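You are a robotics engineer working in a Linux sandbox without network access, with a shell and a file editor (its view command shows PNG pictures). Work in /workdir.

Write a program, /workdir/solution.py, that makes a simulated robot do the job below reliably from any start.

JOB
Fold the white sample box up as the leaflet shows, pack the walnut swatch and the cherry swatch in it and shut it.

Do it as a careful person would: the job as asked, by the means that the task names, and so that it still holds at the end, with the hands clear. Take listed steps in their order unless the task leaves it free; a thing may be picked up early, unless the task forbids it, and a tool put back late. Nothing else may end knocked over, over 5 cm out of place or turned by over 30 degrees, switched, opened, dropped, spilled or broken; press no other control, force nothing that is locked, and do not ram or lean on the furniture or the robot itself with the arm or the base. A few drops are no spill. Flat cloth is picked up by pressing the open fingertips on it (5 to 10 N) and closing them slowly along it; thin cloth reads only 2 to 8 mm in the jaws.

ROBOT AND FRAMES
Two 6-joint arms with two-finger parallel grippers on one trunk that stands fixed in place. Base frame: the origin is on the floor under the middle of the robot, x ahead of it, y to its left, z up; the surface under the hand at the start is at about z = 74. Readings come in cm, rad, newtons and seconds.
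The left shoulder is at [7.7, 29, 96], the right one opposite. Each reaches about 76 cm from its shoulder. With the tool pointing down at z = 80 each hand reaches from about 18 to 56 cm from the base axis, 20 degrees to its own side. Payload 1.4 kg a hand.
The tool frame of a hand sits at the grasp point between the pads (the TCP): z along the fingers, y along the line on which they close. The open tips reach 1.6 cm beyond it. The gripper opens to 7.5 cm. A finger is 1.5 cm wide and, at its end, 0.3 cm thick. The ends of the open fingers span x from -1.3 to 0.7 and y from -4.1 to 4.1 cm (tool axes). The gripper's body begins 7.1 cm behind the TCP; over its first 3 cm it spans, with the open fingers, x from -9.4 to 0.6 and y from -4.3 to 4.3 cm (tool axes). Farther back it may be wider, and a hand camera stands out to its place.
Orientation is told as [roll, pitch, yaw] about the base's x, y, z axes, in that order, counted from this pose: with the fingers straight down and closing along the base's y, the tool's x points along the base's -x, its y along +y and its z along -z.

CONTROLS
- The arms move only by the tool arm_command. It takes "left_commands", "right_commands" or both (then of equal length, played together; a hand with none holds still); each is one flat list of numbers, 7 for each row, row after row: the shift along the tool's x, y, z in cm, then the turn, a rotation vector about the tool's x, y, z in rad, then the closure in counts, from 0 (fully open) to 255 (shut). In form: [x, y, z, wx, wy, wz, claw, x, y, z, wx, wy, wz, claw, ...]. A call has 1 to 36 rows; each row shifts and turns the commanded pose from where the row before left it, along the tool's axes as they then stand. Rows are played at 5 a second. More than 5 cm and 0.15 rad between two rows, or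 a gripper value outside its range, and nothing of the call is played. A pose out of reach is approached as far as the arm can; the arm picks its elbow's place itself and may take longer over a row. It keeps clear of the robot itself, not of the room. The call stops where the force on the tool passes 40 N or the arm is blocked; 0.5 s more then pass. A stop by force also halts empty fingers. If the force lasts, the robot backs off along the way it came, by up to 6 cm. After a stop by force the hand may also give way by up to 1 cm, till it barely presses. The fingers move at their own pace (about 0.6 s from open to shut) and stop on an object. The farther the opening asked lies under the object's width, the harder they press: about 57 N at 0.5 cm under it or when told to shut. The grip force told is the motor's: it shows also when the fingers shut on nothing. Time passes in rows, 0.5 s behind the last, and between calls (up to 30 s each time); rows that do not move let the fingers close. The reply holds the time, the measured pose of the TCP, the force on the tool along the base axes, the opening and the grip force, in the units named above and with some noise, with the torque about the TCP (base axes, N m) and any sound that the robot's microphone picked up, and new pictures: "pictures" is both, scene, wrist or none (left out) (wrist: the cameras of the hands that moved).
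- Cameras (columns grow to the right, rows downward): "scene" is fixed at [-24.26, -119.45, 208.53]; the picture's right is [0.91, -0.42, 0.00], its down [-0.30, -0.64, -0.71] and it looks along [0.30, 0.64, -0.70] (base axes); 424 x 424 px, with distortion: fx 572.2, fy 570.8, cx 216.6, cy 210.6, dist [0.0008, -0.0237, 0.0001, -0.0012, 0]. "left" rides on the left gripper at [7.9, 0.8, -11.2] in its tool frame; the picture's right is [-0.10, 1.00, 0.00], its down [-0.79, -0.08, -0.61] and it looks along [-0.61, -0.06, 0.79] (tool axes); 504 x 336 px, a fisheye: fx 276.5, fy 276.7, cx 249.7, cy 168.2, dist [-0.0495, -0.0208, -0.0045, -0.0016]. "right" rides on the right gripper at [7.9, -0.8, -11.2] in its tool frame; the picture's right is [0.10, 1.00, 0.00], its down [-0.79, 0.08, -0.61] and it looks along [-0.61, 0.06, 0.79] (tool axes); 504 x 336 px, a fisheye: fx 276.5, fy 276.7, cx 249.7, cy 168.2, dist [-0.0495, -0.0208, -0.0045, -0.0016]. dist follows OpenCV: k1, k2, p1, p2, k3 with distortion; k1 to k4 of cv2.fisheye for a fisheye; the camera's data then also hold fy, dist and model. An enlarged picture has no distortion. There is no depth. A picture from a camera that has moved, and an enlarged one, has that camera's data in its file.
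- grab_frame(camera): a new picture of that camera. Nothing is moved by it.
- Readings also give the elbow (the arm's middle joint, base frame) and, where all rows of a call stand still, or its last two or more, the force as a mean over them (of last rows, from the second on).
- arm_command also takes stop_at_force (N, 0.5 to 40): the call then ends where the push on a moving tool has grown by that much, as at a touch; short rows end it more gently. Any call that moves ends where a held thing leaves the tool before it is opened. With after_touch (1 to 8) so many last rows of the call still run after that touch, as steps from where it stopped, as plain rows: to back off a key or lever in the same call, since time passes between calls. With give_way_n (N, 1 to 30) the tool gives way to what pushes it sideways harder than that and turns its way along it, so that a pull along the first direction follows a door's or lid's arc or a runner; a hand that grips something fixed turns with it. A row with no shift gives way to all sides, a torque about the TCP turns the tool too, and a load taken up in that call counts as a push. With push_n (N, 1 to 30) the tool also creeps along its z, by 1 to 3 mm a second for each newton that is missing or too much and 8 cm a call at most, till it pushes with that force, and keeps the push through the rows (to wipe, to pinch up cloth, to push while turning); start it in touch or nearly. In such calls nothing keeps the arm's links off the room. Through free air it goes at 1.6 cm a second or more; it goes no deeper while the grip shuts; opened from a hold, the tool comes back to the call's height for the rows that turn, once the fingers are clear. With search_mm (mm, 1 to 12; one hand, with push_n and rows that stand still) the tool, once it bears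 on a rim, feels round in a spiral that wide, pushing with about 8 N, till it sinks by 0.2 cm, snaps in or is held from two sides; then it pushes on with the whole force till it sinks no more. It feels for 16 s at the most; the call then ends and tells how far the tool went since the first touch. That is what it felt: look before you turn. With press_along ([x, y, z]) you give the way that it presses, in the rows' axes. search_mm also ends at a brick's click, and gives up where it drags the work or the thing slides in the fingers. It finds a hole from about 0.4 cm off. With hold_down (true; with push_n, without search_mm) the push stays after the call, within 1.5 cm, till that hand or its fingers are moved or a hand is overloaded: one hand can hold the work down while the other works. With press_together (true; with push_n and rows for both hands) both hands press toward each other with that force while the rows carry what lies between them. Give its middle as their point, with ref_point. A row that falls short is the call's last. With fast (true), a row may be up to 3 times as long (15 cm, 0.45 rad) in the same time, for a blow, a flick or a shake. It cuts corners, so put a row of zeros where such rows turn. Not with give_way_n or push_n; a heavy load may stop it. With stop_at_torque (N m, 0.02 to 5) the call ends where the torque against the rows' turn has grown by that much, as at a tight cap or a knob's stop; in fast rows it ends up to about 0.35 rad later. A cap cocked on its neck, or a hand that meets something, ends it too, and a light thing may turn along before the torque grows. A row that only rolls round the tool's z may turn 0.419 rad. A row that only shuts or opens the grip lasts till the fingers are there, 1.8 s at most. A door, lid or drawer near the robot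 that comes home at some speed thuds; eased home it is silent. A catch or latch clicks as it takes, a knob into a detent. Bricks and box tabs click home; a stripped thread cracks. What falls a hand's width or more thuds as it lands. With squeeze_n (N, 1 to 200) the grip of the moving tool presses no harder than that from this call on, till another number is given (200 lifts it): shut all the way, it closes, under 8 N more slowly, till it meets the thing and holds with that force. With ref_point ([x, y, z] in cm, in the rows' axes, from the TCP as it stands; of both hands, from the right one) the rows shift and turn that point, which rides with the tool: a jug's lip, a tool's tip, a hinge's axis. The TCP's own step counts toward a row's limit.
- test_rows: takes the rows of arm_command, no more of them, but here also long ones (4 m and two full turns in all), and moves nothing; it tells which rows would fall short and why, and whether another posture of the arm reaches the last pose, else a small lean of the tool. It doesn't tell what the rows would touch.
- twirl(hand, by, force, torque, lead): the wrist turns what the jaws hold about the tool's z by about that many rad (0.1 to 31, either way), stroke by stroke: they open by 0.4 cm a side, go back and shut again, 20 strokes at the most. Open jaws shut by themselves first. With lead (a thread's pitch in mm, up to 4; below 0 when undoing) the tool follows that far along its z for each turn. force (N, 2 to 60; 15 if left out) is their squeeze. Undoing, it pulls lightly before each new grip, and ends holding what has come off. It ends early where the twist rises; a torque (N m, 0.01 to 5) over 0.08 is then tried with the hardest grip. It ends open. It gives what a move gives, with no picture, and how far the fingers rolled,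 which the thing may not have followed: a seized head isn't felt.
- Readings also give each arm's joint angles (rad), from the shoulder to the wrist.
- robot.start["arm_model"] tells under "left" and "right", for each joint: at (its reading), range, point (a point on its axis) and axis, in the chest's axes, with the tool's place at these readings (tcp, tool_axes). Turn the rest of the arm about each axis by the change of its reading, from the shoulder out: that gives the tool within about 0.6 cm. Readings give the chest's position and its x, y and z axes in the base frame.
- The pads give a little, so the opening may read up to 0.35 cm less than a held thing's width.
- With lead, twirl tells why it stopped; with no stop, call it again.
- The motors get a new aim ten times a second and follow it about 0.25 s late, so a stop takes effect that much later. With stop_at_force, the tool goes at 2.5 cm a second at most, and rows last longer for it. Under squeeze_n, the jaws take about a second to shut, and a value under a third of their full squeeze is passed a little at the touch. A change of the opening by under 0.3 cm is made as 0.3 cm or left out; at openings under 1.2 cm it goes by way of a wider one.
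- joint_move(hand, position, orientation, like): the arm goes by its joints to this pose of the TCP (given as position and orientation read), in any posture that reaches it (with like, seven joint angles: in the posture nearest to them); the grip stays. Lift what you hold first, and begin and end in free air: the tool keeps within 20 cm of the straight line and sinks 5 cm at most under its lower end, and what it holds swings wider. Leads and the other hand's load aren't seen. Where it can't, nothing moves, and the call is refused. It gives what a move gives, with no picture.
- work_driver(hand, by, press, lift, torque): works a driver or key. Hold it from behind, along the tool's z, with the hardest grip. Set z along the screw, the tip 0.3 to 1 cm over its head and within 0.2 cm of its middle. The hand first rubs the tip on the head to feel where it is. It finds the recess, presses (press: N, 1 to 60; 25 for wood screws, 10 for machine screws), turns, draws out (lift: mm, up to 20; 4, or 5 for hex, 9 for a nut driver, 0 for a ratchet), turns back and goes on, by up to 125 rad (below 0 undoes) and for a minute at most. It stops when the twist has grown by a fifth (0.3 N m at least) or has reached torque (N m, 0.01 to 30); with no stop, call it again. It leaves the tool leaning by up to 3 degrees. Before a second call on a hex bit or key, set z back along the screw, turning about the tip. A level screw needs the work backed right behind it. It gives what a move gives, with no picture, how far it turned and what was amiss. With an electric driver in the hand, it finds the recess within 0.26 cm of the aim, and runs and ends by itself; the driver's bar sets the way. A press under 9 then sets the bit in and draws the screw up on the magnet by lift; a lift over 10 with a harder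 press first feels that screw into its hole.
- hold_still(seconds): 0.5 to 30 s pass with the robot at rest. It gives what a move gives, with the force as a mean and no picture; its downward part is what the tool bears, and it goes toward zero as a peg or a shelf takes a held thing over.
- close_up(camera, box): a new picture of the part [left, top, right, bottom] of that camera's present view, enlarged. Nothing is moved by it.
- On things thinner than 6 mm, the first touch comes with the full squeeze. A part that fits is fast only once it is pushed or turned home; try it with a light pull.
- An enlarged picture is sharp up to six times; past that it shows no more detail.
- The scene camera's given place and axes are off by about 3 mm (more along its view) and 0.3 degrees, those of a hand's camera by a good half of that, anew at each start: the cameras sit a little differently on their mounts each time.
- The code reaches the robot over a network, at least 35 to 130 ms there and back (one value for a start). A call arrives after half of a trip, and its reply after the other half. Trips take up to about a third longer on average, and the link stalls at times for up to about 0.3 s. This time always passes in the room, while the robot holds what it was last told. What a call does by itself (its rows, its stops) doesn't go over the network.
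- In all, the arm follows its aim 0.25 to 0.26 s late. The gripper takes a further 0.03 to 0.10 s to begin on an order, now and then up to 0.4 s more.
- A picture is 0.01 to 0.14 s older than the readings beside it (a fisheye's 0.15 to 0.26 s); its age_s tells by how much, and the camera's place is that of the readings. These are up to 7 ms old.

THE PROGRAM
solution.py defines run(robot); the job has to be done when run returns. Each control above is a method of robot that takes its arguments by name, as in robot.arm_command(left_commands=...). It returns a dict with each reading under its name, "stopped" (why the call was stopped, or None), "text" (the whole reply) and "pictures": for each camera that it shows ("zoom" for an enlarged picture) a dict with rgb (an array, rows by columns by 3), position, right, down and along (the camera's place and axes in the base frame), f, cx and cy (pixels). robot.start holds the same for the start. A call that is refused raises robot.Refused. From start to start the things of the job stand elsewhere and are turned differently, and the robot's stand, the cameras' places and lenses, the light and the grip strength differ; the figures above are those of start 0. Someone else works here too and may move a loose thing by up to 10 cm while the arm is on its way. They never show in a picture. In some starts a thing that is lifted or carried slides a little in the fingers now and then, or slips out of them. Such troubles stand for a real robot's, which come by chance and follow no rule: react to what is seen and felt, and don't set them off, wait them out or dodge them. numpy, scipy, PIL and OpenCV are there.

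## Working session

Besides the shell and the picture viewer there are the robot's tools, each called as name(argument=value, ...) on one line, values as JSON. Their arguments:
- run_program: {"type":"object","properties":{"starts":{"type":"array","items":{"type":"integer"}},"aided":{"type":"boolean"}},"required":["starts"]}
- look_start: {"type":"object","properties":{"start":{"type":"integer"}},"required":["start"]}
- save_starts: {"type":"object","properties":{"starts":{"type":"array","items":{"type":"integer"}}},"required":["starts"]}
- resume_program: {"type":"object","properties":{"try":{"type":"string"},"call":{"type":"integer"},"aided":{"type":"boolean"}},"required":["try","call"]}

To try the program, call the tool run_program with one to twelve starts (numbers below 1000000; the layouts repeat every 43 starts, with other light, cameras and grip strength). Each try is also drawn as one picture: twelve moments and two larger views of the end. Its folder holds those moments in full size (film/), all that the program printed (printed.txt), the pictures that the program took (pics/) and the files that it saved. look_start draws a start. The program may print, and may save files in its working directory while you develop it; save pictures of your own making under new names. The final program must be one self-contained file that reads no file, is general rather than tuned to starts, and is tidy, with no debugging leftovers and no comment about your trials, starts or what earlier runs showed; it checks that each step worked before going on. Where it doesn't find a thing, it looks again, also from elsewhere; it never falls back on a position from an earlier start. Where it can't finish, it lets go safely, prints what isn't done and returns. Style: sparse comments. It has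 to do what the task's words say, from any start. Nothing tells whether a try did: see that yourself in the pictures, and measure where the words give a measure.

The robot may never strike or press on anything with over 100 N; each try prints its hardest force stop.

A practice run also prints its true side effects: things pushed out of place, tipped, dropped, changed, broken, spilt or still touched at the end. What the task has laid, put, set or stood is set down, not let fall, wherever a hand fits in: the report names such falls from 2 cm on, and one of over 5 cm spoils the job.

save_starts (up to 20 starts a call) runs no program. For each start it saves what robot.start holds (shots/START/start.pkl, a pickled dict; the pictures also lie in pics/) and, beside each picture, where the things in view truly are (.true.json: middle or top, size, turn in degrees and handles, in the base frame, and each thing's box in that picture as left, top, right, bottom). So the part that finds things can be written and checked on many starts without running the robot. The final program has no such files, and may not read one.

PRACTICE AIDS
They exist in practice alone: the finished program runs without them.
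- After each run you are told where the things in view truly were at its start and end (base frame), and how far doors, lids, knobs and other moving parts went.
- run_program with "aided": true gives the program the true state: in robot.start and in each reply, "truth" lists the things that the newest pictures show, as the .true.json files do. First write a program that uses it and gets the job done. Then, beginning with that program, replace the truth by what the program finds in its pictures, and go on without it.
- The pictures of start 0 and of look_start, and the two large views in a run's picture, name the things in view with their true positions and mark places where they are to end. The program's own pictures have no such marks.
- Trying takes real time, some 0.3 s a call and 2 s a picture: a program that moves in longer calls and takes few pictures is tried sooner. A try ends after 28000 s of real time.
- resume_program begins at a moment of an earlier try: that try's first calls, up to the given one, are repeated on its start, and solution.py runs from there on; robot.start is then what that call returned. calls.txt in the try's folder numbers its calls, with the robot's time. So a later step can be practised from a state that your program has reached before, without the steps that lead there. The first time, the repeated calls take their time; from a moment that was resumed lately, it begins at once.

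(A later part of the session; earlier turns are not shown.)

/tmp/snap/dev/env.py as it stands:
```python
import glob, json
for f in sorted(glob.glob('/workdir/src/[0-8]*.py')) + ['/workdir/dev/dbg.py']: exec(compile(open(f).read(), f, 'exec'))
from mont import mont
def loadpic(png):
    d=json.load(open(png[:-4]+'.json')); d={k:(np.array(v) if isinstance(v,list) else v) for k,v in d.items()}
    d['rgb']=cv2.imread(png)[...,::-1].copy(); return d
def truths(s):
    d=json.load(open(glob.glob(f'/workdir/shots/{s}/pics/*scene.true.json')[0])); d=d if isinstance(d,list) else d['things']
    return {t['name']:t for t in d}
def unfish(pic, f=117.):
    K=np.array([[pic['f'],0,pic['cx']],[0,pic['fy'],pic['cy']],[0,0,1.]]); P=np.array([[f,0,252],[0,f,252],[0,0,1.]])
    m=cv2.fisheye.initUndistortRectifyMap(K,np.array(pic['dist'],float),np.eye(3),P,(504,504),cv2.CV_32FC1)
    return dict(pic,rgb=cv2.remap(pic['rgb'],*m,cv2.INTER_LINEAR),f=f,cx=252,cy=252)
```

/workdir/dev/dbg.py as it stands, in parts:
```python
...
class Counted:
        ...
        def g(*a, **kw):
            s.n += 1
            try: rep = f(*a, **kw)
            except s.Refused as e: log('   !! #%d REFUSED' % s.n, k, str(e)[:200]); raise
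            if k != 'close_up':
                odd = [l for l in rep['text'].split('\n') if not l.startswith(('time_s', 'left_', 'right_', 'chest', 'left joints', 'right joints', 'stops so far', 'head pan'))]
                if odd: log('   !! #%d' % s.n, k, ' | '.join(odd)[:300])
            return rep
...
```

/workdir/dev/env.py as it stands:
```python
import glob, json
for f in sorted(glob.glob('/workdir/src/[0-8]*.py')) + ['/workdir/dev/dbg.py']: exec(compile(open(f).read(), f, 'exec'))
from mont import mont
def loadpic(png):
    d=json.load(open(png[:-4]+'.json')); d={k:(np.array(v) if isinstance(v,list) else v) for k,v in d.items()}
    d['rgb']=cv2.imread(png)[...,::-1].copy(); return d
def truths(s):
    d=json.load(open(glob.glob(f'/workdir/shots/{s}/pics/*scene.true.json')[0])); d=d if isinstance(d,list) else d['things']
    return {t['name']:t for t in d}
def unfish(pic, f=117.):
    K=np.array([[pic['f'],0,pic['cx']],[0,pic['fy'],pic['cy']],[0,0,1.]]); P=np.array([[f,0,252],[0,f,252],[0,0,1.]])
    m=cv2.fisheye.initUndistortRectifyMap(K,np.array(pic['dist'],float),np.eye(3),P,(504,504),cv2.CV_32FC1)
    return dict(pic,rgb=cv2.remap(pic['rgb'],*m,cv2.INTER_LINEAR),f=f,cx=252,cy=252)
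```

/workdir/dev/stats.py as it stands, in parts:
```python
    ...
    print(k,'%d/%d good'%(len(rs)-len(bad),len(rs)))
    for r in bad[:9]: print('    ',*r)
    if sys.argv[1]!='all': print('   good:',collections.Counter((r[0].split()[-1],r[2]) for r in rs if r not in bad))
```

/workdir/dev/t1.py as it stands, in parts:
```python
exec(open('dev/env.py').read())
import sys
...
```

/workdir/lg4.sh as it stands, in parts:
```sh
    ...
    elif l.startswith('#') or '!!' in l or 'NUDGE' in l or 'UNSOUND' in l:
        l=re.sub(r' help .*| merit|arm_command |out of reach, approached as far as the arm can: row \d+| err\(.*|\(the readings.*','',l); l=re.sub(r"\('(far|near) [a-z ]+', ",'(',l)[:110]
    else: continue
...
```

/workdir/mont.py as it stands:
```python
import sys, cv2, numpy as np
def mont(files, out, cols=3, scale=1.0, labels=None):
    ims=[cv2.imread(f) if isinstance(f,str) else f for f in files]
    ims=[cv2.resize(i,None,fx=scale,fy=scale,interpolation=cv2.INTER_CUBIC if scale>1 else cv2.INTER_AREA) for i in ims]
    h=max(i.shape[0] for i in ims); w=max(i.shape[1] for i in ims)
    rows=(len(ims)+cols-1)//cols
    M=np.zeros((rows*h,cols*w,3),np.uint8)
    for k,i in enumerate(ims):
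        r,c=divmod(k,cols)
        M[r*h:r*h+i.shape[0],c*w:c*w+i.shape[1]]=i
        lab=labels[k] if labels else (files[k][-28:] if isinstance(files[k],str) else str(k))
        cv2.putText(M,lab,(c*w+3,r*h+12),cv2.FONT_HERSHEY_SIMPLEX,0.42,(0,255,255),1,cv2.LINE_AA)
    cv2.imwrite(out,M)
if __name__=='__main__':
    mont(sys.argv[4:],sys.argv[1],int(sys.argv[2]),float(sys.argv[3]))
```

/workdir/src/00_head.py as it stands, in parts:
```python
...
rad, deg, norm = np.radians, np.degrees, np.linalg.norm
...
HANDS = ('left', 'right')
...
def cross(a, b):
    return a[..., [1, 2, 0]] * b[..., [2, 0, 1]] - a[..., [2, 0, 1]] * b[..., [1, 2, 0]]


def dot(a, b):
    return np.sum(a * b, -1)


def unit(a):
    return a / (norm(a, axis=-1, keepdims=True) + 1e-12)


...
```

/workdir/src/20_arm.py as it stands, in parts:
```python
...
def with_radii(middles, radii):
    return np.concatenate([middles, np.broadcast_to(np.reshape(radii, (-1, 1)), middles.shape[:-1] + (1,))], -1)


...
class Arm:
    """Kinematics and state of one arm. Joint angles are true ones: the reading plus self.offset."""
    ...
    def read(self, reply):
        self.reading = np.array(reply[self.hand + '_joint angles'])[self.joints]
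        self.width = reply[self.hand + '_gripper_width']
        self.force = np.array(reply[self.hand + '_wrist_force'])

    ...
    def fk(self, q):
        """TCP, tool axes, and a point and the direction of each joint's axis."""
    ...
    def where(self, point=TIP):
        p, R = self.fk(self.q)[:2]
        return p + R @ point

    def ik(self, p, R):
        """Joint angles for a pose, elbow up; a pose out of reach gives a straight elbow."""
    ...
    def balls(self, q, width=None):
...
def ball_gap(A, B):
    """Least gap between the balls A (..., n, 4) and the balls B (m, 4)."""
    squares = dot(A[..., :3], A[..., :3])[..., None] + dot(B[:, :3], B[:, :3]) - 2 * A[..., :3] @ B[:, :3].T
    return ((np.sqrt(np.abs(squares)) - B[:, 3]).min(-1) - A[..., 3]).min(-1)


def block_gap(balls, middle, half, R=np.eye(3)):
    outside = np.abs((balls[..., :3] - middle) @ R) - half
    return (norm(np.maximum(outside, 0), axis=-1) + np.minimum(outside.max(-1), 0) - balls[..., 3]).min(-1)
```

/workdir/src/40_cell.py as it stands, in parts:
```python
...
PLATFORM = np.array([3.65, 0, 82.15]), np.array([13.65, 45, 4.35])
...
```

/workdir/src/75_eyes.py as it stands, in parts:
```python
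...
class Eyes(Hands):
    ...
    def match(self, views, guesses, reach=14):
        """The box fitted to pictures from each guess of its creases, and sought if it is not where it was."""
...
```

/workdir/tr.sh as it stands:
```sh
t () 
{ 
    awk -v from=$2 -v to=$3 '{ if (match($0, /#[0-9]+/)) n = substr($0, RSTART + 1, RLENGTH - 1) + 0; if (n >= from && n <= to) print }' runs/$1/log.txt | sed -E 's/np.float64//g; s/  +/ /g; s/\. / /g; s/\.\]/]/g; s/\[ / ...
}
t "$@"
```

run_program(starts=[25,26], aided=true)

```text
start 25: the program ran to its end; ended at 257 s after 1643 calls; force stops 0; side effects: none; picture: runs/073_start25/film.png
truly, at the start (base frame, cm): white sample box middle [24.9, 4.5, 74.1], turned 5.0 degrees; walnut swatch middle [36.2, -29.2, 74.8], turned -106.0 degrees; white sample box inside top [24.9, 4.6, 74.3], turned 5.0 degrees; cherry swatch middle [43.8, -12.2, 74.8], turned -179.0 degrees; white sample box right side middle [36.9, 5.6, 74.1], turned to 0.0 degrees (shut 90.0, open 0.0); white sample box right back ear middle [35.9, 16.0, 74.1], turned to 0.0 degrees (shut 90.0, open 0.0); white sample box back wall middle [24.0, 15.0, 74.1], turned to -0.0 degrees (shut 90.0, open 0.0); white sample box right front ear middle [37.9, -5.1, 74.1], turned to -0.0 degrees (shut 90.0, open 0.0); white sample box front wall middle [25.9, -6.0, 74.1], turned to -0.0 degrees (shut 90.0, open 0.0); white sample box wall top middle [26.1, -8.7, 74.1], turned to -0.0 degrees (shut 90.0, open 0.0); white sample box inner wall middle [26.4, -11.3, 74.1], turned to 0.0 degrees (shut 90.0, open 0.0); white sample box left side middle [13.0, 3.4, 74.1], turned to 0.0 degrees (shut 90.0, open 0.0); white sample box right lid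 wing middle [34.0, 26.2, 74.1], turned to 0.0 degrees (shut 90.0, open 0.0); white sample box lid middle [23.1, 24.9, 74.1], turned to 0.0 degrees (shut 90.0, open 0.0); white sample box left front ear middle [14.0, -7.3, 74.1], turned to -0.0 degrees (shut 90.0, open 0.0); white sample box lid flap middle [22.2, 34.4, 74.1], turned to 0.0 degrees (shut 90.0, open 0.0)
truly, at the end (base frame, cm): white sample box middle [24.9, 4.5, 74.1], turned 5.0 degrees; walnut swatch middle [36.2, -29.2, 74.8], turned -106.0 degrees; white sample box inside top [24.9, 4.6, 74.3], turned 5.0 degrees; cherry swatch middle [43.8, -12.2, 74.8], turned -179.0 degrees; white sample box right side middle [36.9, 5.6, 74.1], turned to 0.0 degrees (shut 90.0, open 0.0); white sample box right back ear middle [35.9, 16.0, 74.1], turned to 0.0 degrees (shut 90.0, open 0.0); white sample box back wall middle [24.0, 15.0, 74.1], turned to -0.0 degrees (shut 90.0, open 0.0); white sample box right front ear middle [37.9, -5.1, 74.1], turned to -0.0 degrees (shut 90.0, open 0.0); white sample box front wall middle [25.9, -6.0, 74.1], turned to -0.0 degrees (shut 90.0, open 0.0); white sample box wall top middle [26.1, -8.7, 74.1], turned to -0.0 degrees (shut 90.0, open 0.0); white sample box inner wall middle [26.4, -11.3, 74.1], turned to 0.0 degrees (shut 90.0, open 0.0); white sample box left side middle [13.0, 3.4, 74.1], turned to 0.0 degrees (shut 90.0, open 0.0); white sample box right lid wing middle [34.0, 26.2, 74.1], turned to 0.0 degrees (shut 90.0, open 0.0); white sample box lid middle [23.1, 24.9, 74.1], turned to 0.0 degrees (shut 90.0, open 0.0); white sample box left front ear middle [14.0, -7.3, 74.1], turned to -0.0 degrees (shut 90.0, open 0.0); white sample box lid flap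 middle [22.2, 34.4, 74.1], turned to 0.0 degrees (shut 90.0, open 0.0)
truly, parts that move: white sample box right side turns from 90 (shut) to 0 (open) degrees: 0 at the start, 0 to 0 on the way, 0 at the end; white sample box right back ear turns from 90 (shut) to 0 (open) degrees: 0 at the start, 0 to 0 on the way, 0 at the end; white sample box back wall turns from 90 (shut) to 0 (open) degrees: -0 at the start, -0 to -0 on the way, -0 at the end; white sample box right front ear turns from 90 (shut) to 0 (open) degrees: -0 at the start, -0 to -0 on the way, -0 at the end; white sample box front wall turns from 90 (shut) to 0 (open) degrees: -0 at the start, -0 to -0 on the way, -0 at the end; white sample box wall top turns from 90 (shut) to 0 (open) degrees: -0 at the start, -0 to -0 on the way, -0 at the end; white sample box inner wall turns from 90 (shut) to 0 (open) degrees: 0 at the start, 0 to 0 on the way, 0 at the end; white sample box left side turns from 90 (shut) to 0 (open) degrees: 0 at the start, 0 to 0 on the way, 0 at the end
1643

start 26: the program ran to its end; ended at 323 s after 1557 calls; force stops 0; side effects: none; picture: runs/073_start26/film.png
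truly, at the start (base frame, cm): white sample box middle [35.9, 7.7, 74.1], turned -29.0 degrees; walnut swatch middle [28.6, -21.7, 74.8], turned -48.0 degrees; white sample box inside top [35.9, 7.8, 74.3], turned -29.0 degrees; cherry swatch middle [54.3, -19.5, 74.8], turned -127.0 degrees; white sample box left side middle [25.3, 13.5, 74.1], turned to 0.0 degrees (shut 90.0, open 0.0); white sample box back wall middle [40.9, 16.9, 74.1], turned to -0.0 degrees (shut 90.0, open 0.0); white sample box left back ear middle [30.4, 22.6, 74.1], turned to 0.0 degrees (shut 90.0, open 0.0); white sample box front wall middle [30.8, -1.6, 74.1], turned to -0.0 degrees (shut 90.0, open 0.0); white sample box left front ear middle [20.2, 4.0, 74.1], turned to -0.0 degrees (shut 90.0, open 0.0); white sample box wall top middle [29.5, -3.9, 74.1], turned to -0.0 degrees (shut 90.0, open 0.0); white sample box right side middle [46.4, 1.9, 74.1], turned to 0.0 degrees (shut 90.0, open 0.0); white sample box inner wall middle [28.2, -6.2, 74.1], turned to 0.0 degrees (shut 90.0, open 0.0); white sample box right back ear middle [51.4, 11.0, 74.1], turned to 0.0 degrees (shut 90.0, open 0.0); white sample box lid middle [45.8, 25.6, 74.1], turned to 0.0 degrees (shut 90.0, open 0.0); white sample box left lid wing middle [36.3, 31.2, 74.1], turned to 0.0 degrees (shut 90.0, open 0.0); white sample box right front ear middle [41.2, -7.5, 74.1], turned to -0.0 degrees (shut 90.0, open 0.0)
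truly, at the end (base frame, cm): white sample box middle [35.9, 7.7, 74.1], turned -29.0 degrees; walnut swatch middle [28.6, -21.7, 74.8], turned -48.0 degrees; white sample box inside top [35.9, 7.8, 74.3], turned -29.0 degrees; cherry swatch middle [54.3, -19.5, 74.8], turned -127.0 degrees; white sample box left side middle [25.3, 13.5, 74.1], turned to 0.0 degrees (shut 90.0, open 0.0); white sample box back wall middle [40.9, 16.9, 74.1], turned to -0.0 degrees (shut 90.0, open 0.0); white sample box left back ear middle [30.4, 22.6, 74.1], turned to 0.0 degrees (shut 90.0, open 0.0); white sample box front wall middle [30.8, -1.6, 74.1], turned to -0.0 degrees (shut 90.0, open 0.0); white sample box left front ear middle [20.2, 4.0, 74.1], turned to -0.0 degrees (shut 90.0, open 0.0); white sample box wall top middle [29.5, -3.9, 74.1], turned to -0.0 degrees (shut 90.0, open 0.0); white sample box right side middle [46.4, 1.9, 74.1], turned to 0.0 degrees (shut 90.0, open 0.0); white sample box inner wall middle [28.2, -6.2, 74.1], turned to 0.0 degrees (shut 90.0, open 0.0); white sample box right back ear middle [51.4, 11.0, 74.1], turned to 0.0 degrees (shut 90.0, open 0.0); white sample box lid middle [45.8, 25.6, 74.1], turned to 0.0 degrees (shut 90.0, open 0.0); white sample box left lid wing middle [36.3, 31.2, 74.1], turned to 0.0 degrees (shut 90.0, open 0.0); white sample box right front ear middle [41.2, -7.5, 74.1], turned to -0.0 degrees (shut 90.0, open 0.0)
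truly, parts that move: white sample box left side turns from 90 (shut) to 0 (open) degrees: 0 at the start, 0 to 0 on the way, 0 at the end; white sample box back wall turns from 90 (shut) to 0 (open) degrees: -0 at the start, -0 to -0 on the way, -0 at the end; white sample box left back ear turns from 90 (shut) to 0 (open) degrees: 0 at the start, 0 to 0 on the way, 0 at the end; white sample box front wall turns from 90 (shut) to 0 (open) degrees: -0 at the start, -0 to -0 on the way, -0 at the end; white sample box left front ear turns from 90 (shut) to 0 (open) degrees: -0 at the start, -0 to -0 on the way, -0 at the end; white sample box wall top turns from 90 (shut) to 0 (open) degrees: -0 at the start, -0 to -0 on the way, -0 at the end; white sample box right side turns from 90 (shut) to 0 (open) degrees: 0 at the start, 0 to 0 on the way, 0 at the end; white sample box inner wall turns from 90 (shut) to 0 (open) degrees: 0 at the start, 0 to 0 on the way, 0 at the end
1557
```

```bash
cd /workdir; cat > dev/t2.py <<'E'
exec(open('dev/env.py').read())
def data(kind):
    for s in (25,26):
        start,out=pickle.load(open(f'runs/073_start{s}/probe.pkl','rb')); arms={h:Arm(start,h) for h in HANDS}
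        for k,h,pa,Ra,p0,p1,R,text in out:
            if k!=kind: continue
            a=arms[h]; b=arms['left' if h=='right' else 'right']; mover=b if k=='arm' else a
            m=re.match(r'(\w+) hand would fall short: row 3 \(row 3: (.*?); short by ([\d.]+) cm and ([\d.]+) rad',text)
            if text.startswith('every'): yield s,'free',a,b,pa,Ra,p1,R,p0
            elif m and m[1]==mover.hand and float(m[4])<0.02: yield s,m[2],a,b,pa,Ra,p1-float(m[3])*unit(p1-p0),R,p0
            else: yield s,'other:'+re.sub(r'[\d.]+ ','',text[text.find('('):])[:50],a,b,pa,Ra,p1,R,p0
E
cat > /tmp/a.py <<'E'
exec(open('dev/t2.py').read())
names=['f']*24+['body']*12+['motor']*3+['cam']*3+['w']*3+['fore']*7+['elbow']+['upper']*7
def full(arm, q):
    pts = arm.fk(q)[2]
    return np.vstack([arm.balls(q, 7.5), with_radii(np.linspace(pts[1], pts[2], 7), 4.5)])
for kind in ('arm','body'): print(Counter((d[0],d[1]) for d in data(kind)).most_common(8))
G={}
for s,why,a,b,pa,Ra,p,R,p0 in data('arm'):
    if 'meet the other' not in why or why.startswith('other'): continue
    A,B=full(a,a.ik(pa,Ra)),full(b,b.ik(p,R)); d=norm(A[:,None,:3]-B[None,:,:3],axis=2)-A[:,None,3]-B[None,:,3]; i,j=np.unravel_index(d.argmin(),d.shape)
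    G.setdefault(tuple(sorted((names[i],names[j]))),[]).append(d.min())
for k,v in sorted(G.items(),key=lambda kv:-len(kv[1])): print(k,len(v),np.percentile(v,[0,10,50,90,100]).round(1))
G={}
for s,why,a,b,pa,Ra,p,R,p0 in data('body'):
    if 'body' not in why or why.startswith('other'): continue
    A=full(a,a.ik(p,R))[:-7]; d=block_gap(A[:,None],*PLATFORM); G.setdefault((s,names[d.argmin()] if d.min()<3 else 'far'),[]).append(d.min())
for k,v in sorted(G.items(),key=lambda kv:-len(kv[1])): print(k,len(v),np.percentile(v,[0,10,50,90,100]).round(1))
E
export OMP_NUM_THREADS=1 OPENBLAS_NUM_THREADS=1; python3 - < /tmp/a.py | cut -c1-600
```

```text
[((26, 'the arm would meet the other arm'), 509), ((25, 'the arm would meet the other arm'), 508), ((26, 'free'), 13), ((25, 'free'), 11), ((25, "other:(row 2: the arm would meet the robot's body; short"), 10), ((26, "other:(row 2: the arm would meet the robot's body; short"), 6), ((25, 'other:(row 2: the arm would meet the other arm; short by'), 2), ((26, 'other:(row 2: joint at its end (is at the shoulder); sho'), 1)]
[((25, 'free'), 749), ((26, 'free'), 673), ((25, "the arm would meet the robot's body"), 357), ((26, "the arm would meet the robot's body"), 338), ((26, 'other:(row 2: joint at its end (is at the shoulder); sho'), 11), ((25, 'other:(row 2: joint at its end (is at the shoulder); sho'), 4), ((26, 'the arm would meet the other arm'), 3), ((26, "other:(row 2: the arm would meet the robot's body; short"), 3)]
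('fore', 'w') 163 [-1.9 -1.2  0.4  3.4  4.2]
('body', 'fore') 138 [-1.6 -0.5  1.   3.7  4.6]
('body', 'w') 116 [-2.  -1.2 -0.5  0.1  1.3]
('f', 'fore') 95 [-1.5 -0.8  0.6  3.3  4.3]
('f', 'w') 74 [-1.6 -1.  -0.4  0.4  1.3]
('w', 'w') 53 [-1.8 -1.4 -0.7  0.   0.7]
('body', 'upper') 52 [-1.2 -1.   0.1  1.8  3.5]
('cam', 'w') 43 [-2.9 -2.3 -1.4 -0.7 -0.1]
('upper', 'w') 41 [-2.2 -1.5  0.1  0.6  1.1]
('body', 'f') 40 [-1.6 -1.1 -0.6  0.2  0.6]
('elbow', 'w') 29 [-0.   0.7  1.6  2.6  4.1]
('cam', 'f') 23 [-2.1 -1.7 -0.6  0.7  2.8]
('cam', 'motor') 17 [-4.3 -3.3 -1.5 -1.1 -1. ]
('body', 'body') 17 [-1.9 -1.8 -1.2 -0.7 -0.4]
('body', 'cam') 16 [-2.7 -2.4 -1.2 -0.6 -0.2]
('f', 'upper') 16 [-1.8 -1.5 -0.5  1.4  2.7]
('body', 'elbow') 16 [0.1 0.9 1.4 2.6 3.2]
('f', 'motor') 15 [-3.7 -2.5 -1.   0.1  1. ]
('f', 'f') 12 [-1.5 -1.4 -1.  -0.5 -0.3]
('motor', 'w') 11 [-1.4 -0.8 -0.2  0.7  0.9]
('cam', 'fore') 11 [-1.8 -1.7 -0.9 -0.5 -0.4]
('body', 'motor') 10 [-2.9 -2.3 -1.   0.1  0.6]
('elbow', 'f') 5 [1.4 1.5 1.8 3.5 3.8]
('cam', 'upper') 2 [-1.7 -1.6 -1.1 -0.7 -0.6]
('cam', 'cam') 2 [-1.5 -1.3 -0.5  0.3  0.5]
(26, 'f') 163 [-2.4 -1.6 -1.1  0.3  2.5]
(25, 'f') 157 [-1.9 -1.5 -1.1  1.1  2.8]
(25, 'cam') 85 [-3.  -2.6 -1.8 -1.2 -0.7]
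(26, 'cam') 79 [-3.5 -2.6 -1.9 -1.1  1.9]
(25, 'body') 70 [-2.9 -1.7 -1.4 -1.1  2.1]
(26, 'body') 58 [-2.3 -1.7 -1.4 -1.1 -0.5]
(25, 'far') 42 [ 3.2  3.7  6.  11.  13.1]
(26, 'far') 34 [ 3.1  3.8  5.3  8.8 14. ]
(26, 'motor') 4 [-1.1 -1.  -0.8 -0.7 -0.6]
(25, 'motor') 2 [-1.2 -1.1 -0.9 -0.7 -0.6]
(25, 'fore') 1 [-0.6 -0.6 -0.6 -0.6 -0.6]
```

```bash
cd /workdir; cat > /tmp/a.py <<'E'
exec(open('dev/t2.py').read())
from scipy.optimize import least_squares
def frames(arm,q):
    _,_,P,A=arm.fk(q); out=[]
    for i in (1,2):
        x=unit(P[i+1]-P[i]); x=unit(x-A[i]*(x@A[i])); y=A[i]; out.append((P[i],np.array([x,y*arm.side,cross(y,x)]).T))
    return out
D=[]
for s,why,a,b,pa,Ra,p,R,p0 in data('arm'):
    if why.startswith('other'): continue
    qa,qb=a.ik(pa,Ra),b.ik(p,R)
    D.append((why=='free',a.balls(qa,7.5)[:45],b.balls(qb,7.5)[:45],frames(a,qa),frames(b,qb)))
print(a.point.round(1),a.axis.round(2),a.links)
_,_,P,A=a.fk(qa); F=frames(a,qa); print('upper',(P-F[0][0])@F[0][1],'fore',(P-F[1][0])@F[1][1]); print(((a.balls(qa)[45:,:3]-F[1][0])@F[1][1]).round(1))
free=np.array([d[0] for d in D]); HA=np.array([d[1] for d in D]); HB=np.array([d[2] for d in D])
OA,OB=(np.array([[f[0] for f in d[k]] for d in D]) for k in (3,4)); RA,RB=(np.array([[f[1] for f in d[k]] for d in D]) for k in (3,4))
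def links(x,O,R):
    x=x.reshape(-1,2,4); out=[]
    for (k,n),(e0,e1) in zip(((0,7),(1,2),(1,7)),x):
        L=np.linspace(e0,e1,n); out.append(np.concatenate([np.einsum('nij,bj->nbi',R[:,k],L[:,:3])+O[:,k,None],np.broadcast_to(L[:,3:],(len(O),n,1))],-1))
    return np.concatenate(out,1)
def gaps(A,B): return (norm(A[:,:,None,:3]-B[:,None,:,:3],axis=-1)-A[:,:,None,3]-B[:,None,:,3]).min((1,2))
HH=gaps(HA,HB)
def gap(x):
    LA,LB=links(x,OA,RA),links(x,OB,RB); return np.min([HH,gaps(LA,HB),gaps(HA,LB),gaps(LA,LB)],0)
def res(x): g=gap(x)+0.6; return np.r_[np.where(free,np.minimum(g,0),g),0.05*(x-x0)]
best=None
for sign in (1,-1):
    x0=np.array([[0,0,0,4.5],[26,0,0,4.5],[0,0,0,4.5],[0,0,5.8*sign,4.5],[0,0,5.8*sign,4.3],[25,0,0,4.3]],float).ravel()
    r=least_squares(res,x0,loss='soft_l1',f_scale=0.7,max_nfev=40); g=gap(r.x)[~free]
    print(sign,round(r.cost,1),r.x.reshape(-1,4).round(1).tolist(),np.percentile(g,[0,1,10,50,90,99,100]).round(1))
E
export OMP_NUM_THREADS=1 OPENBLAS_NUM_THREADS=1; time python3 - < /tmp/a.py | cut -c1-400
```

```text
[[  6.   30.   91.9]
 [  7.7  29.   96. ]
 [ 14.5  24.7 121.2]
 [ 35.8  11.3 119.3]
 [ 39.2   9.2 111.9]
 [ 35.9  11.3 108.4]] [[ 0.    0.   -1.  ]
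 [ 0.53  0.85  0.  ]
 [ 0.53  0.85  0.  ]
 [ 0.53  0.85  0.  ]
 [ 0.85 -0.53  0.  ]
 [-0.01 -0.    1.  ]] [ 4.09+1.99j 26.4 +0.j   24.5 -6.j    7.42-0.j  ]
upper [[-4.25  0.    1.62]
 [ 0.    0.    0.  ]
 [26.4  -0.    0.  ]
 [37.84 -0.01 22.49]
 [37.69  0.   30.88]
 [32.53 -0.12 32.04]] fore [[-12.45   0.    28.06]
 [-11.97   0.    23.53]
 [  0.     0.     0.  ]
 [ 25.23  -0.01  -0.  ]
 [ 32.64   0.     3.93]
 [ 31.34  -0.12   9.06]]
[[-0.   0.  -5.8]
 [ 4.2 -0.  -4.8]
 [ 8.4 -0.  -3.9]
 [12.6 -0.  -2.9]
 [16.8 -0.  -1.9]
 [21.  -0.  -1. ]
 [25.2 -0.  -0. ]
 [ 0.   0.   0. ]]
1 147.0 [[0.0, 0.5, 0.7, 2.0], [27.3, -0.5, -0.5, 5.7], [3.8, -3.7, -4.3, 5.2], [1.8, 0.2, 7.1, 3.3], [-2.6, 3.8, -7.1, 4.9], [25.6, -0.7, -0.3, 4.6]] [-4.3 -2.5 -1.4 -0.6 -0.1  0.6  1.3]
-1 225.6 [[0.5, 1.1, 0.2, 2.7], [27.2, -0.2, -0.3, 5.9], [4.5, -6.1, -1.4, 1.7], [-1.5, -0.2, -7.8, 5.2], [3.2, -5.6, -4.7, 3.5], [24.4, 3.5, -1.3, 3.2]] [-4.3 -2.5 -1.5 -0.6  0.4  1.5  1.8]
real	2m12.005s
user	1m54.777s
sys	0m15.452s
```

```bash
cd /workdir; python3 - <<'E'
s=open('/tmp/a.py').read()
s=s.replace("y*arm.side","y").replace("for (k,n),(e0,e1) in zip(((0,7),(1,2),(1,7)),x)","for (k,n),(e0,e1) in zip(((0,6),(1,7)),x)")
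s=s[:s.index('print(a.point')]+s[s.index('free=np.array'):s.index('best=None')]
s=s.replace("def gaps(A,B): return (norm(A[:,:,None,:3]-B[:,None,:,:3],axis=-1)-A[:,:,None,3]-B[:,None,:,3]).min((1,2))",
"def gaps(A,B): return (np.sqrt(np.abs(dot(A[...,:3],A[...,:3])[:,:,None]+dot(B[...,:3],B[...,:3])[:,None]-2*A[...,:3]@B[...,:3].swapaxes(1,2)))-A[:,:,None,3]-B[:,None,:,3]).min((1,2))")
s+='''
for z,rr in ((-5.8,4.3),(-2,7),(0,6)):
    x0=np.array([[0,0,0,3],[26,0,0,5],[0,0,z,rr],[25,0,0,4.3]],float).ravel()
    r=least_squares(res,x0,loss='soft_l1',f_scale=0.7,max_nfev=30); g=gap(r.x)[~free]
    print(round(r.cost,1),r.x.reshape(-1,4).round(1).tolist(),np.percentile(g,[0,1,10,50,90,99,100]).round(1))
'''
open('/tmp/b.py','w').write(s)
E
export OMP_NUM_THREADS=1 OPENBLAS_NUM_THREADS=1; time python3 - < /tmp/b.py | cut -c1-400
cat > /tmp/c.py <<'E'
exec(open('dev/t2.py').read())
n=0
for s,why,a,b,pa,Ra,p,R,p0 in data('body'):
    if 'body' not in why or why.startswith('other'): continue
    q=a.ik(p,R); A=a.balls(q,7.5); d=block_gap(A[:,None],*PLATFORM)
    if d.min()>0.8:
        n+=1
        if n%4==0: print(s,a.hand[0],(p*[1,a.side,1]).round(0),q.round(1),'gap %.1f'%d.min(),'wrist',(A[42,:3]*[1,a.side,1]).round(0),'cam',(A[41,:3]*[1,a.side,1]).round(0))
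print(n, a.range)
E
python3 - < /tmp/c.py | cut -c1-170
```

```text
251.7 [[-4.9, -0.1, 2.6, 1.4], [28.8, 0.2, -0.9, 6.2], [2.6, -0.0, -4.5, 8.3], [24.2, 0.0, -0.8, 0.1]] [-4.3 -2.7 -1.6 -0.6  0.4  1.5  1.8]
251.7 [[-4.8, -0.0, 2.5, 1.4], [28.9, 0.1, -0.9, 6.2], [2.6, -0.0, -4.5, 8.3], [24.3, -0.0, -0.7, 0.1]] [-4.3 -2.7 -1.7 -0.6  0.4  1.5  1.8]
251.8 [[-2.6, -0.4, 1.7, 1.4], [28.5, 0.2, -0.7, 6.2], [2.6, -0.0, -4.5, 8.3], [24.2, -0.0, -0.7, 0.1]] [-4.3 -2.7 -1.7 -0.6  0.4  1.5  1.8]
25 l [21. 34. 92.] [ 0.2 -0.9  2.6  1.   2.2  0.9] gap 3.6 wrist [ 13.  29. 114.] cam [11. 23. 95.]
25 r [19. 25. 94.] [ 1.5 -0.5  2.6  1.2  2.4 -0.1] gap 3.2 wrist [  7.  17. 111.] cam [ 10.  32. 104.]
25 l [22. 33. 95.] [ 0.9 -0.4  2.6  1.2  2.3 -1.1] gap 5.6 wrist [ 16.  18. 111.] cam [ 21.  31. 110.]
25 r [19. 31. 90.] [-0.  -0.5  2.5  1.2  1.8  1.6] gap 1.6 wrist [ 20.  30. 114.] cam [21. 19. 99.]
25 l [15. 31. 92.] [-0.1 -0.1  2.3  1.4  1.6  0. ] gap 4.4 wrist [ 28.  32. 113.] cam [ 11.  30. 107.]
25 r [18. 12. 93.] [ 0.9 -0.7  2.6  0.6  1.5 -0.2] gap 4.4 wrist [ 13.  21. 115.] cam [12. 25. 97.]
25 l [16. 37. 95.] [-0.7 -0.7  2.4  1.3  1.2 -1.2] gap 6.5 wrist [ 13.  37. 119.] cam [  4.  43. 102.]
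25 r [18. 34. 91.] [-0.2 -0.6  2.5  1.2  1.9  1.6] gap 2.6 wrist [ 19.  33. 115.] cam [21. 22. 99.]
25 r [21. 26. 86.] [ 0.3 -0.5  2.7  0.8  1.8  0.6] gap 0.9 wrist [ 18.  27. 111.] cam [ 9. 22. 95.]
25 r [ 13.  -2. 100.] [1.5 0.1 1.6 1.3 2.  1.3] gap 11.8 wrist [ 10.  -1. 124.] cam [ -0.  -0. 106.]
25 r [24. 40. 87.] [-0.5 -0.3  2.5  0.6  1.6 -0. ] gap 3.6 wrist [ 21.  38. 111.] cam [13. 34. 95.]
25 r [16. 30. 89.] [-0.1 -0.6  2.6  1.1  1.6  0.5] gap 1.3 wrist [ 17.  31. 114.] cam [  8.  23. 100.]
25 r [12. 25. 91.] [ 0.5 -0.2  2.4  1.4  1.3 -0.9] gap 1.3 wrist [ 25.  20. 112.] cam [ 15.  35. 102.]
25 r [ 22.  21. 100.] [-0.2 -1.   2.5  1.2  1.1  1.9] gap 10.7 wrist [ 11.  31. 117.] cam [ 19.  18. 114.]
25 r [16. 44. 89.] [-0.8 -0.6  2.6  0.7  1.9  0.6] gap 1.0 wrist [ 13.  38. 113.] cam [14. 31. 95.]
26 r [19. 31. 91.] [ 0.9 -0.8  2.7  1.   2.2 -0.4] gap 0.8 wrist [ 11.  24. 111.] cam [ 10.  37. 101.]
26 r [  9.   6. 102.] [ 1.7 -0.3  1.9  1.3  2.2  1.2] gap 14.0 wrist [  3.  10. 125.] cam [ -5.  12. 106.]
26 r [21. 24. 91.] [ 0.4 -0.4  2.4  1.   1.6 -0. ] gap 3.7 wrist [ 22.  23. 116.] cam [ 11.  28. 102.]
26 l [12. 47. 96.] [-0.8 -0.9  2.5  0.9  2.2  0.7] gap 8.2 wrist [ 11.  35. 117.] cam [14. 32. 98.]
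26 l [17. 41. 90.] [-0.8 -0.3  2.4  1.   1.6  0.2] gap 2.3 wrist [ 18.  44. 115.] cam [ 12.  32. 102.]
26 r [17. 29. 92.] [ 0.1 -0.3  2.4  1.2  1.6 -0.1] gap 3.7 wrist [ 25.  27. 115.] cam [ 10.  31. 105.]
26 l [19. 27. 90.] [ 0.5 -0.5  2.5  1.1  1.6 -1.1] gap 1.4 wrist [ 19.  23. 114.] cam [ 19.  36. 101.]
26 l [11. 21. 93.] [ 0.8 -0.5  2.4  1.2  1.6  0.7] gap 4.6 wrist [ 16.  20. 117.] cam [  2.  22. 105.]
26 l [15. 24. 89.] [ 0.7 -0.4  2.5  1.1  1.6 -0.3] gap 1.0 wrist [ 18.  19. 113.] cam [ 11.  31. 102.]
26 l [16. 31. 94.] [ 0.2 -0.5  2.4  1.3  1.6 -0.5] gap 5.4 wrist [ 21.  27. 117.] cam [ 10.  37. 106.]
26 l [16. 23. 91.] [ 0.2 -0.4  2.4  1.2  1.5  0.9] gap 3.3 wrist [ 22.  28. 115.] cam [ 11.  18. 105.]
26 r [26. 35. 90.] [-0.3 -0.5  2.5  0.7  1.6  0.1] gap 7.2 wrist [ 21.  34. 114.] cam [13. 31. 98.]
26 l [20. 16. 88.] [ 0.9 -0.6  2.7  0.5  1.8  0.4] gap 0.8 wrist [ 13.  21. 110.] cam [ 7. 22. 92.]
113 [[-2.58  3.02]
 [-1.54  2.06]
 [ 0.54  3.05]
 [-1.54  1.54]
 [ 0.03  3.11]
 [-2.06  2.06]]
real	0m18.796s
user	0m18.418s
sys	0m0.105s
```

```bash
cd /workdir; python3 - <<'E'
s=open('/tmp/b.py').read()
s=s[:s.index('def links')]+'''
def links(x,O,R):
    out=[]
    for k,n,e0,e1 in ((0,6,[0,0,0,x[0]],[26.4,0,0,x[1]]),(1,6,x[2:6],x[6:10]),(1,6,x[2:6]*[1,-1,1,1],x[6:10]*[1,-1,1,1])):
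        L=np.linspace(e0,e1,n); out.append(np.concatenate([np.einsum('nij,bj->nbi',R[:,k],L[:,:3])+O[:,k,None],np.broadcast_to(L[:,3:],(len(O),n,1))],-1))
    return np.concatenate(out,1)
'''+s[s.index('def gaps'):s.index('for z,rr')]+'''
for x0 in ([3,5.5,0,3.8,-5.8,5,25,0.5,0,4.3],[4,4,2,2,-3,5,25,2,0,3]):
    x0=np.array(x0,float)
    r=least_squares(res,x0,loss='soft_l1',f_scale=0.7,max_nfev=30); g=gap(r.x)[~free]
    print(round(r.cost,1),r.x.round(1).tolist(),np.percentile(g,[0,1,10,50,90,99,100]).round(1))
for x in ([4,5.5,0,3.8,-5.8,5,25.2,0,0,4.5],[4,5.5,0,3.5,-5.8,5.3,25.2,0,0,4.3]):
    x=np.array(x,float); print(x,np.percentile(gap(x)[~free],[0,1,10,50,90,99,100]).round(1))
'''
open('/tmp/b2.py','w').write(s)
E
export OMP_NUM_THREADS=1 OPENBLAS_NUM_THREADS=1; time python3 - < /tmp/b2.py | cut -c1-400
cat > /tmp/c.py <<'E'
exec(open('dev/t2.py').read())
G=[];F=[]
for s,why,a,b,pa,Ra,p,R,p0 in data('body'):
    if why.startswith('other') or 'other arm' in why: continue
    q=a.ik(p,R); A=a.balls(q,7.5); d=block_gap(A,*PLATFORM); P=a.fk(q)[2]
    up=with_radii(np.linspace(P[1],P[2],6),np.linspace(4,5.5,6)); col=with_radii(np.array([[6,30*a.side,88],[6,30*a.side,92.]]),4.5)
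    (F if why=='free' else G).append((d,ball_gap(A[:42],up),ball_gap(A[:42],col),q[2],q[1],p[0]))
G=np.array(G);F=np.array(F); g=G[G[:,0]>0]
print(np.percentile(g[:,1:3].min(1),[0,10,50,80,90,95,100]).round(1)); print(g[g[:,1:3].min(1)>0].round(1))
print('free',np.percentile(F[:,1:3].min(1),[0,1,5,10]).round(1))
E
python3 - < /tmp/c.py | cut -c1-170 | head -30
```

```text
172.7 [1.8, 5.9, 3.5, 3.8, -4.3, 5.1, 26.0, -5.6, -1.6, 0.5] [-4.3 -2.5 -1.5 -0.6  0.1  0.9  1.7]
172.7 [1.8, 5.9, 3.5, 3.8, -4.3, 5.1, 26.0, -5.6, -1.6, 0.5] [-4.3 -2.5 -1.5 -0.6  0.1  0.9  1.7]
[ 4.   5.5  0.   3.8 -5.8  5.  25.2  0.   0.   4.5] [-4.3 -3.4 -2.3 -0.8  0.2  0.9  1.3]
[ 4.   5.5  0.   3.5 -5.8  5.3 25.2  0.   0.   4.3] [-4.3 -3.4 -2.2 -0.8  0.2  1.   1.3]
[-2.8 -1.5 -0.   0.6  1.   1.3 20.4]
[[ 2.8  0.9  3.1  2.5 -0.5 18.8]
 [ 3.6  1.5  2.5  2.6 -0.9 20.7]
 [ 1.6  1.   3.5  2.5 -0.5 15.3]
 [ 5.6  0.9  1.8  2.6 -0.4 22.2]
 [ 4.3  0.6  2.8  2.4 -0.3 17.9]
 [ 0.3  1.6  0.5  2.7 -0.2 21.1]
 [ 1.6  1.2  3.3  2.5 -0.5 19.4]
 [ 4.6  0.5  3.1  2.5 -0.4 18.2]
 [ 6.9  0.3  3.1  2.4 -0.8 15. ]
 [ 2.5  0.   2.6  2.5 -0.6 18.9]
 [ 2.4  0.4  2.6  2.5  0.  18.2]
 [ 2.3  0.4  2.7  2.5 -0.5 13. ]
 [ 6.5  0.1  3.3  2.4 -0.7 16. ]
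 [ 6.1  0.2  3.   2.4 -0.8 16.1]
 [ 4.5  0.4  2.4  2.4 -0.5 17.9]
 [ 2.6  0.6  2.9  2.5 -0.6 18.5]
 [ 0.6  0.5  2.4  2.6 -0.5 14.6]
 [ 0.9  1.1  2.   2.7 -0.5 20.7]
 [ 0.7  0.5  4.   2.6 -0.3 21.8]
 [11.8 17.  24.1  1.6  0.1 13.3]
 [ 9.3  0.5  3.6  2.4 -0.9 20.2]
 [ 1.3  0.3  1.9  2.6 -0.6 16.5]
 [ 5.   0.3  3.2  2.5 -0.7 18.3]
 [ 5.8  0.4  3.6  2.6 -1.  19.4]
 [ 7.2  0.7  2.8  2.4 -0.4 17. ]
 [ 1.3  0.3  1.5  2.4 -0.2 12. ]
 [11.1 20.4 25.   1.7  0.1  7.3]
 [ 3.8  0.3  3.3  2.5 -0.3 23.7]
 [ 6.2  1.3  2.8  2.6 -0.8 24.1]
real	0m13.270s
user	0m13.054s
sys	0m0.117s
```

```bash
cd /workdir; sed -i 's/for r in bad\[:9\]/for r in bad[:16]/' dev/stats.py; python3 - all '071_*' < dev/stats.py 2>&1 | cut -c1-120 | grep -v ' 19:5\| 26:1[124]' | head -60
```

```text
PINCH_UP 63/69 good
     near side l (-5.5,-1,0) 1.50 [0] [14] 19:155!
     far side r (-5.5,-1,0) 1.23 [0] [7] 20:95
     near side r (-5.5,-1,-14) 1.39 [0] [0] 25:155!
     near wing l (21,1,0) 1.50 [0] [16] 26:479!
     near side l (-3,-1,-14) 1.12 [0] [5] 27:126
     far side l (3,1,0) 1.32 [0] [0] 29:92!
CARRY_OVER 63/83 good
     near wing r (19.3,1,28,(12,12)) 1.17 [11] [15] 18:449
     far wing l (24.5,1,28,(12,32)) 1.31 [16] [17] 18:590
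     near wing r (21,1,28,(12,32)) 0.56 [12] [93] 19:607!
     far side r (-5.5,-1,14,(12,32)) 1.50 [7] [16] 20:110
     near side r (-5.5,-1,-14,(12,12)) 0.70 [14] [17] 21:148
     near wing r (19.3,-1,0,(12,32)) 1.50 [13] [18] 21:517
     near side l (5.5,1,-14,(12,12)) 0.70 [13] [88] 23:136!
     near wing r (19.3,1,14,(12,32)) 1.34 [13] [13] 25:526!
     near wing r (19.3,1,14,(12,32)) 1.35 [13] [59] 25:543!
     near wing r (19.3,1,14,(12,32)) 1.38 [59] [59] 25:579!
     near wing r (19.3,1,14,(12,32)) 1.37 [59] [59] 25:595!
TURN_EAR 44/47 good
     near front ear r (-1,22) 1.50 [-35, 90] [49, 91] 20:350!
     near front ear r (-1,22) 1.50 [-27, 88] [52, 89] 23:286
     near front ear r (-1,22) 1.50 [-33, 86] [52, 87] 26:304
ROLL_OVER 7/12 good
     front wall r (0,-1,0) 0.93 [47, 34, 16] [90, 72, 107] 18:349!
     front wall r (0,-1,0) 0.97 [49, 37, 14] [52, 52, 63] 19:389
     front wall r (0,-1,0) 0.98 [52, 52, 63] [90, 75, 104] 19:418!
     front wall r (0,-1,0) 0.79 [47, 42, 16] [90, 81, 98] 22:361!
     front wall r (0,-1,0) 1.18 [51, 38, 13] [90, 80, 99] 23:400!
LOCK 10/11 good
     front wall l (0,-1,0) 1.50 [90, 80, 99] [90, 80, 99] 23:436
LIFT 11/12 good
     back wall l (-1,0) 1.31 [0, 0, 50] [8, -2, 50] 22:591
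SWING 11/11 good
SHUT 7/9 good
     lid l (3,-90,55,True) 1.01 [33, 0, 50] [88, 95, 85] 22:690!
     lid l (3,-90,55,True) 0.80 [33, 0, 54] [88, 95, 85] 27:749!
```

```bash
cd /workdir; sh lg4.sh 071_start25 505 745 | cut -c1-140; grep -h '!! #' runs/071_start25/log.txt | grep -v click | sed -E 's/ *!! //; s/\(the readings.*//; s/out of reach, approached as far as the arm can//' | cut -c1-130 | head -5
```

```text
#510 =  (34 -2 -13)
#510 PINCH_UP near wing: left (22.8, 1, -14) 1.50
#526 = NW=13 (34 -3 -13)
#526 CARRY_OVER near wing: right (180, 19.3, 1, 14, (12, 32)) 1.34
#531 TROUBLE an arm was stopped  (34 -3 -13)
#543 =  (34 -3 -13) |top=87/95
#543 CARRY_OVER near wing: right (180, 19.3, 1, 14, (12, 32)) 1.35
#566 TROUBLE an arm was stopped NW=59 (35 -3 -13)
#579 =  (35 -3 -13) |top=87/95
#579 CARRY_OVER near wing: right (180, 19.3, 1, 14, (12, 32)) 1.38
#584 TROUBLE an arm was stopped  (35 -3 -13)
#595 =  (35 -3 -13) |top=87/95
#595 CARRY_OVER near wing: right (180, 19.3, 1, 14, (12, 32)) 1.37
#603 TROUBLE an arm was stopped  (35 -3 -13)
#614 =  (35 -3 -13) |top=87/95
#614 CARRY_OVER near wing: right (180, 21, 1, 28, (24, 24)) 1.30
#643 = NW=94 (35 -3 -13)
#643 PINCH_UP tuck: left ('tuck', 0, 1, 0) 1.50
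#653 = tuck=17 (35 -3 -13)
#653 CARRY_OVER tuck: left ('tuck', 108, 5.5, 1, 0, (24, 24)) 1.20
#678 = tuck=55 (35 -3 -13)
#678 MOVE [ 35.57 -2.83 -12.67] -> [ 41. -10. 15.]
#161 arm_command stopped in row 1 (right hand): the force on the tool passed its limit at 40 N 
```

```bash
cd /workdir; bash tr.sh 071_start18 449 470 125 | grep -v NARROW | head -16; echo; bash tr.sh 071_start21 517 545 125 | grep -v NARROW | head -16
```

```text
#449 = t=714 front=89 top=90 inner=89 FS=89 FFE=90 FBE=89 NS=90 NFE=90 NBE=89 NW=11 (48.6, -11.1, 74.2, 25.0, 0) | est err(0.
#449 CARRY_OVER near wing: right ('near wing', 180, 19.3, 1, 28, (12, 12)) merit 1.17 help (('lid', (5.0), 25), 20, 7.5, 330,
 #451 look l 340/25 err(0.0 0.7 1) 
 #452 l at [4.8 25.2 1.1] lag [0.3 -0.1 -0.1] F [0 0 -2] ff [0 0 0] w7.5 NW=11 (48.6, -11.1, 25.0)
 #455 look r 141/9 err(-0.2 0.8 1) 
 #456 r at [-14.5 19.2 -0.1] lag [0.3 0.1 0.1] F [1 1 -3] ff [0 0 0] w5.0 (48.6, -11.1, 25.0)
 #457 r at [-13.7 19.6 0.4] lag [-0.5 -0.3 -0.3] F [0 0 -1] ff [0 0 0] w5.0 (48.6, -11.1, 25.0)
 #458 r at [-14.5 19.2 -0.1] lag [0.4 0.1 0.2] F [0 0 -1] ff [0 0 0] w5.0 (48.6, -11.1, 25.0)
 #459 r at [-13.9 19.4 0.2] lag [-0.2 -0.1 -0.2] F [0 0 -0] ff [0 0 0] w5.0 (48.6, -11.1, 25.0)
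 #461 r at [-12.5 19.3 0 ] lag [-0.4 0 0.1] F [3 0 2] ff [4 0 0] w5.1 (48.6, -11.1, 25.0)
 #462 r at [-12.2 19.3 1.2] lag [-0.5 0 -0.1] F [2 -1 5] ff [5 0 1] w5.1 NW=29 (48.6, -11.1, 25.0)
 #463 r at [-12 19.3 1.7] lag [-0.2 0 0.2] F [2 -1 7] ff [4 0 1] w4.7 NW=37 (48.6, -11.1, 25.0)
 #464 r at [-9.3 20.2 3.9] lag [-2.2 -0.9 -1.3] F [-1 -1 5] ff [4 0 1] w4.1 NW=15 (48.6, -11.1, 25.0)
 #465 r at [-9.1 19.6 4.2] lag [-1.6 -0.3 -1.1] F [1 0 -2] ff [3 0 1] w3.5 (48.6, -11.1, 25.0)
 #466 r at [-7.3 19.5 3.8] lag [-2.3 -0.2 -1 ] F [1 1 -2] ff [5 0 1] w3.0 (48.6, -11.1, 25.0)
 #467 r at [-7.8 19.5 3 ] lag [-1.3 -0.2 -0.3] F [0 0 -1] ff [5 0 -1] w3.0 (48.6, -11.1, 25.0)

#517 = t=853 front=89 top=87 inner=92 FS=90 FFE=90 FBE=83 NS=90 NFE=90 NBE=89 NW=13 (47.1, -16.3, 74.2, 24.0, 0) | est err(1.
#517 CARRY_OVER near wing: right ('near wing', 180, 19.3, -1, 0, (12, 32)) merit 1.50 help (('lid', (5.0), 22), 20, 7.5, 330,
 #519 look l 346/31 err(1.3 1.7 3) FFE=95/90
 #520 l at [4.9 22.1 1 ] lag [0.1 -0.2 0 ] F [0 0 -1] ff [0 0 0] w7.5 NW=13 (47.1, -16.3, 24.0)
 #523 look r 206/53 err(1.0 2.0 3) FFE=95/90
 #524 r at [-14.1 19.1 0.2] lag [0 0.2 0.1] F [1 1 -5] ff [0 0 0] w5.0 (47.1, -16.3, 24.0)
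 #526 r at [-12.7 19.4 0.3] lag [-0.2 -0.1 -0.1] F [5 0 -1] ff [4 0 -0] w5.0 NW=16 (47.1, -16.3, 24.0)
 #527 r at [-12.4 19.4 1.1] lag [-0.3 -0.1 0 ] F [4 -1 4] ff [5 0 1] w5.0 NW=30 (47.1, -16.3, 24.0)
 #528 r at [-11.7 19.4 2 ] lag [-0.4 -0.1 0 ] F [4 0 1] ff [4 0 1] w4.7 NW=44 (47.1, -16.3, 24.0)
 #529 r at [-8.5 19.8 4.4] lag [-2.9 -0.5 -1.7] F [1 0 0] ff [4 0 1] w4.0 NW=18 (47.1, -16.3, 24.0)
 #530 r at [-7.1 19.8 4.3] lag [-3.2 -0.5 -1.8] F [2 1 -4] ff [5 0 2] w3.5 (47.1, -16.3, 24.0)
 #531 r at [-8.2 19.2 3.3] lag [-1.4 0.1 -0.5] F [0 0 1] ff [5 0 1] w3.0 (47.1, -16.3, 24.0)
 #532 r at [-8.2 19.3 3.2] lag [-0.8 0 -0.4] F [1 0 0] ff [5 0 -1] w3.0 (47.1, -16.3, 24.0)
 #533 r at [-8 19.1 2.6] lag [-0.3 0.2 0 ] F [2 1 -3] ff [5 0 -2] w3.0 (47.1, -16.3, 24.0)
 #534 r at [-7.8 19.2 2.1] lag [0.1 0.1 0.2] F [2 1 -3] ff [4 0 -3] w3.0 (47.1, -16.3, 24.0)
 #535 r at [-8 18.9 1.2] lag [0.7 0.4 0.7] F [2 1 -3] ff [3 0 -4] w3.0 (47.1, -16.3, 24.0)
```

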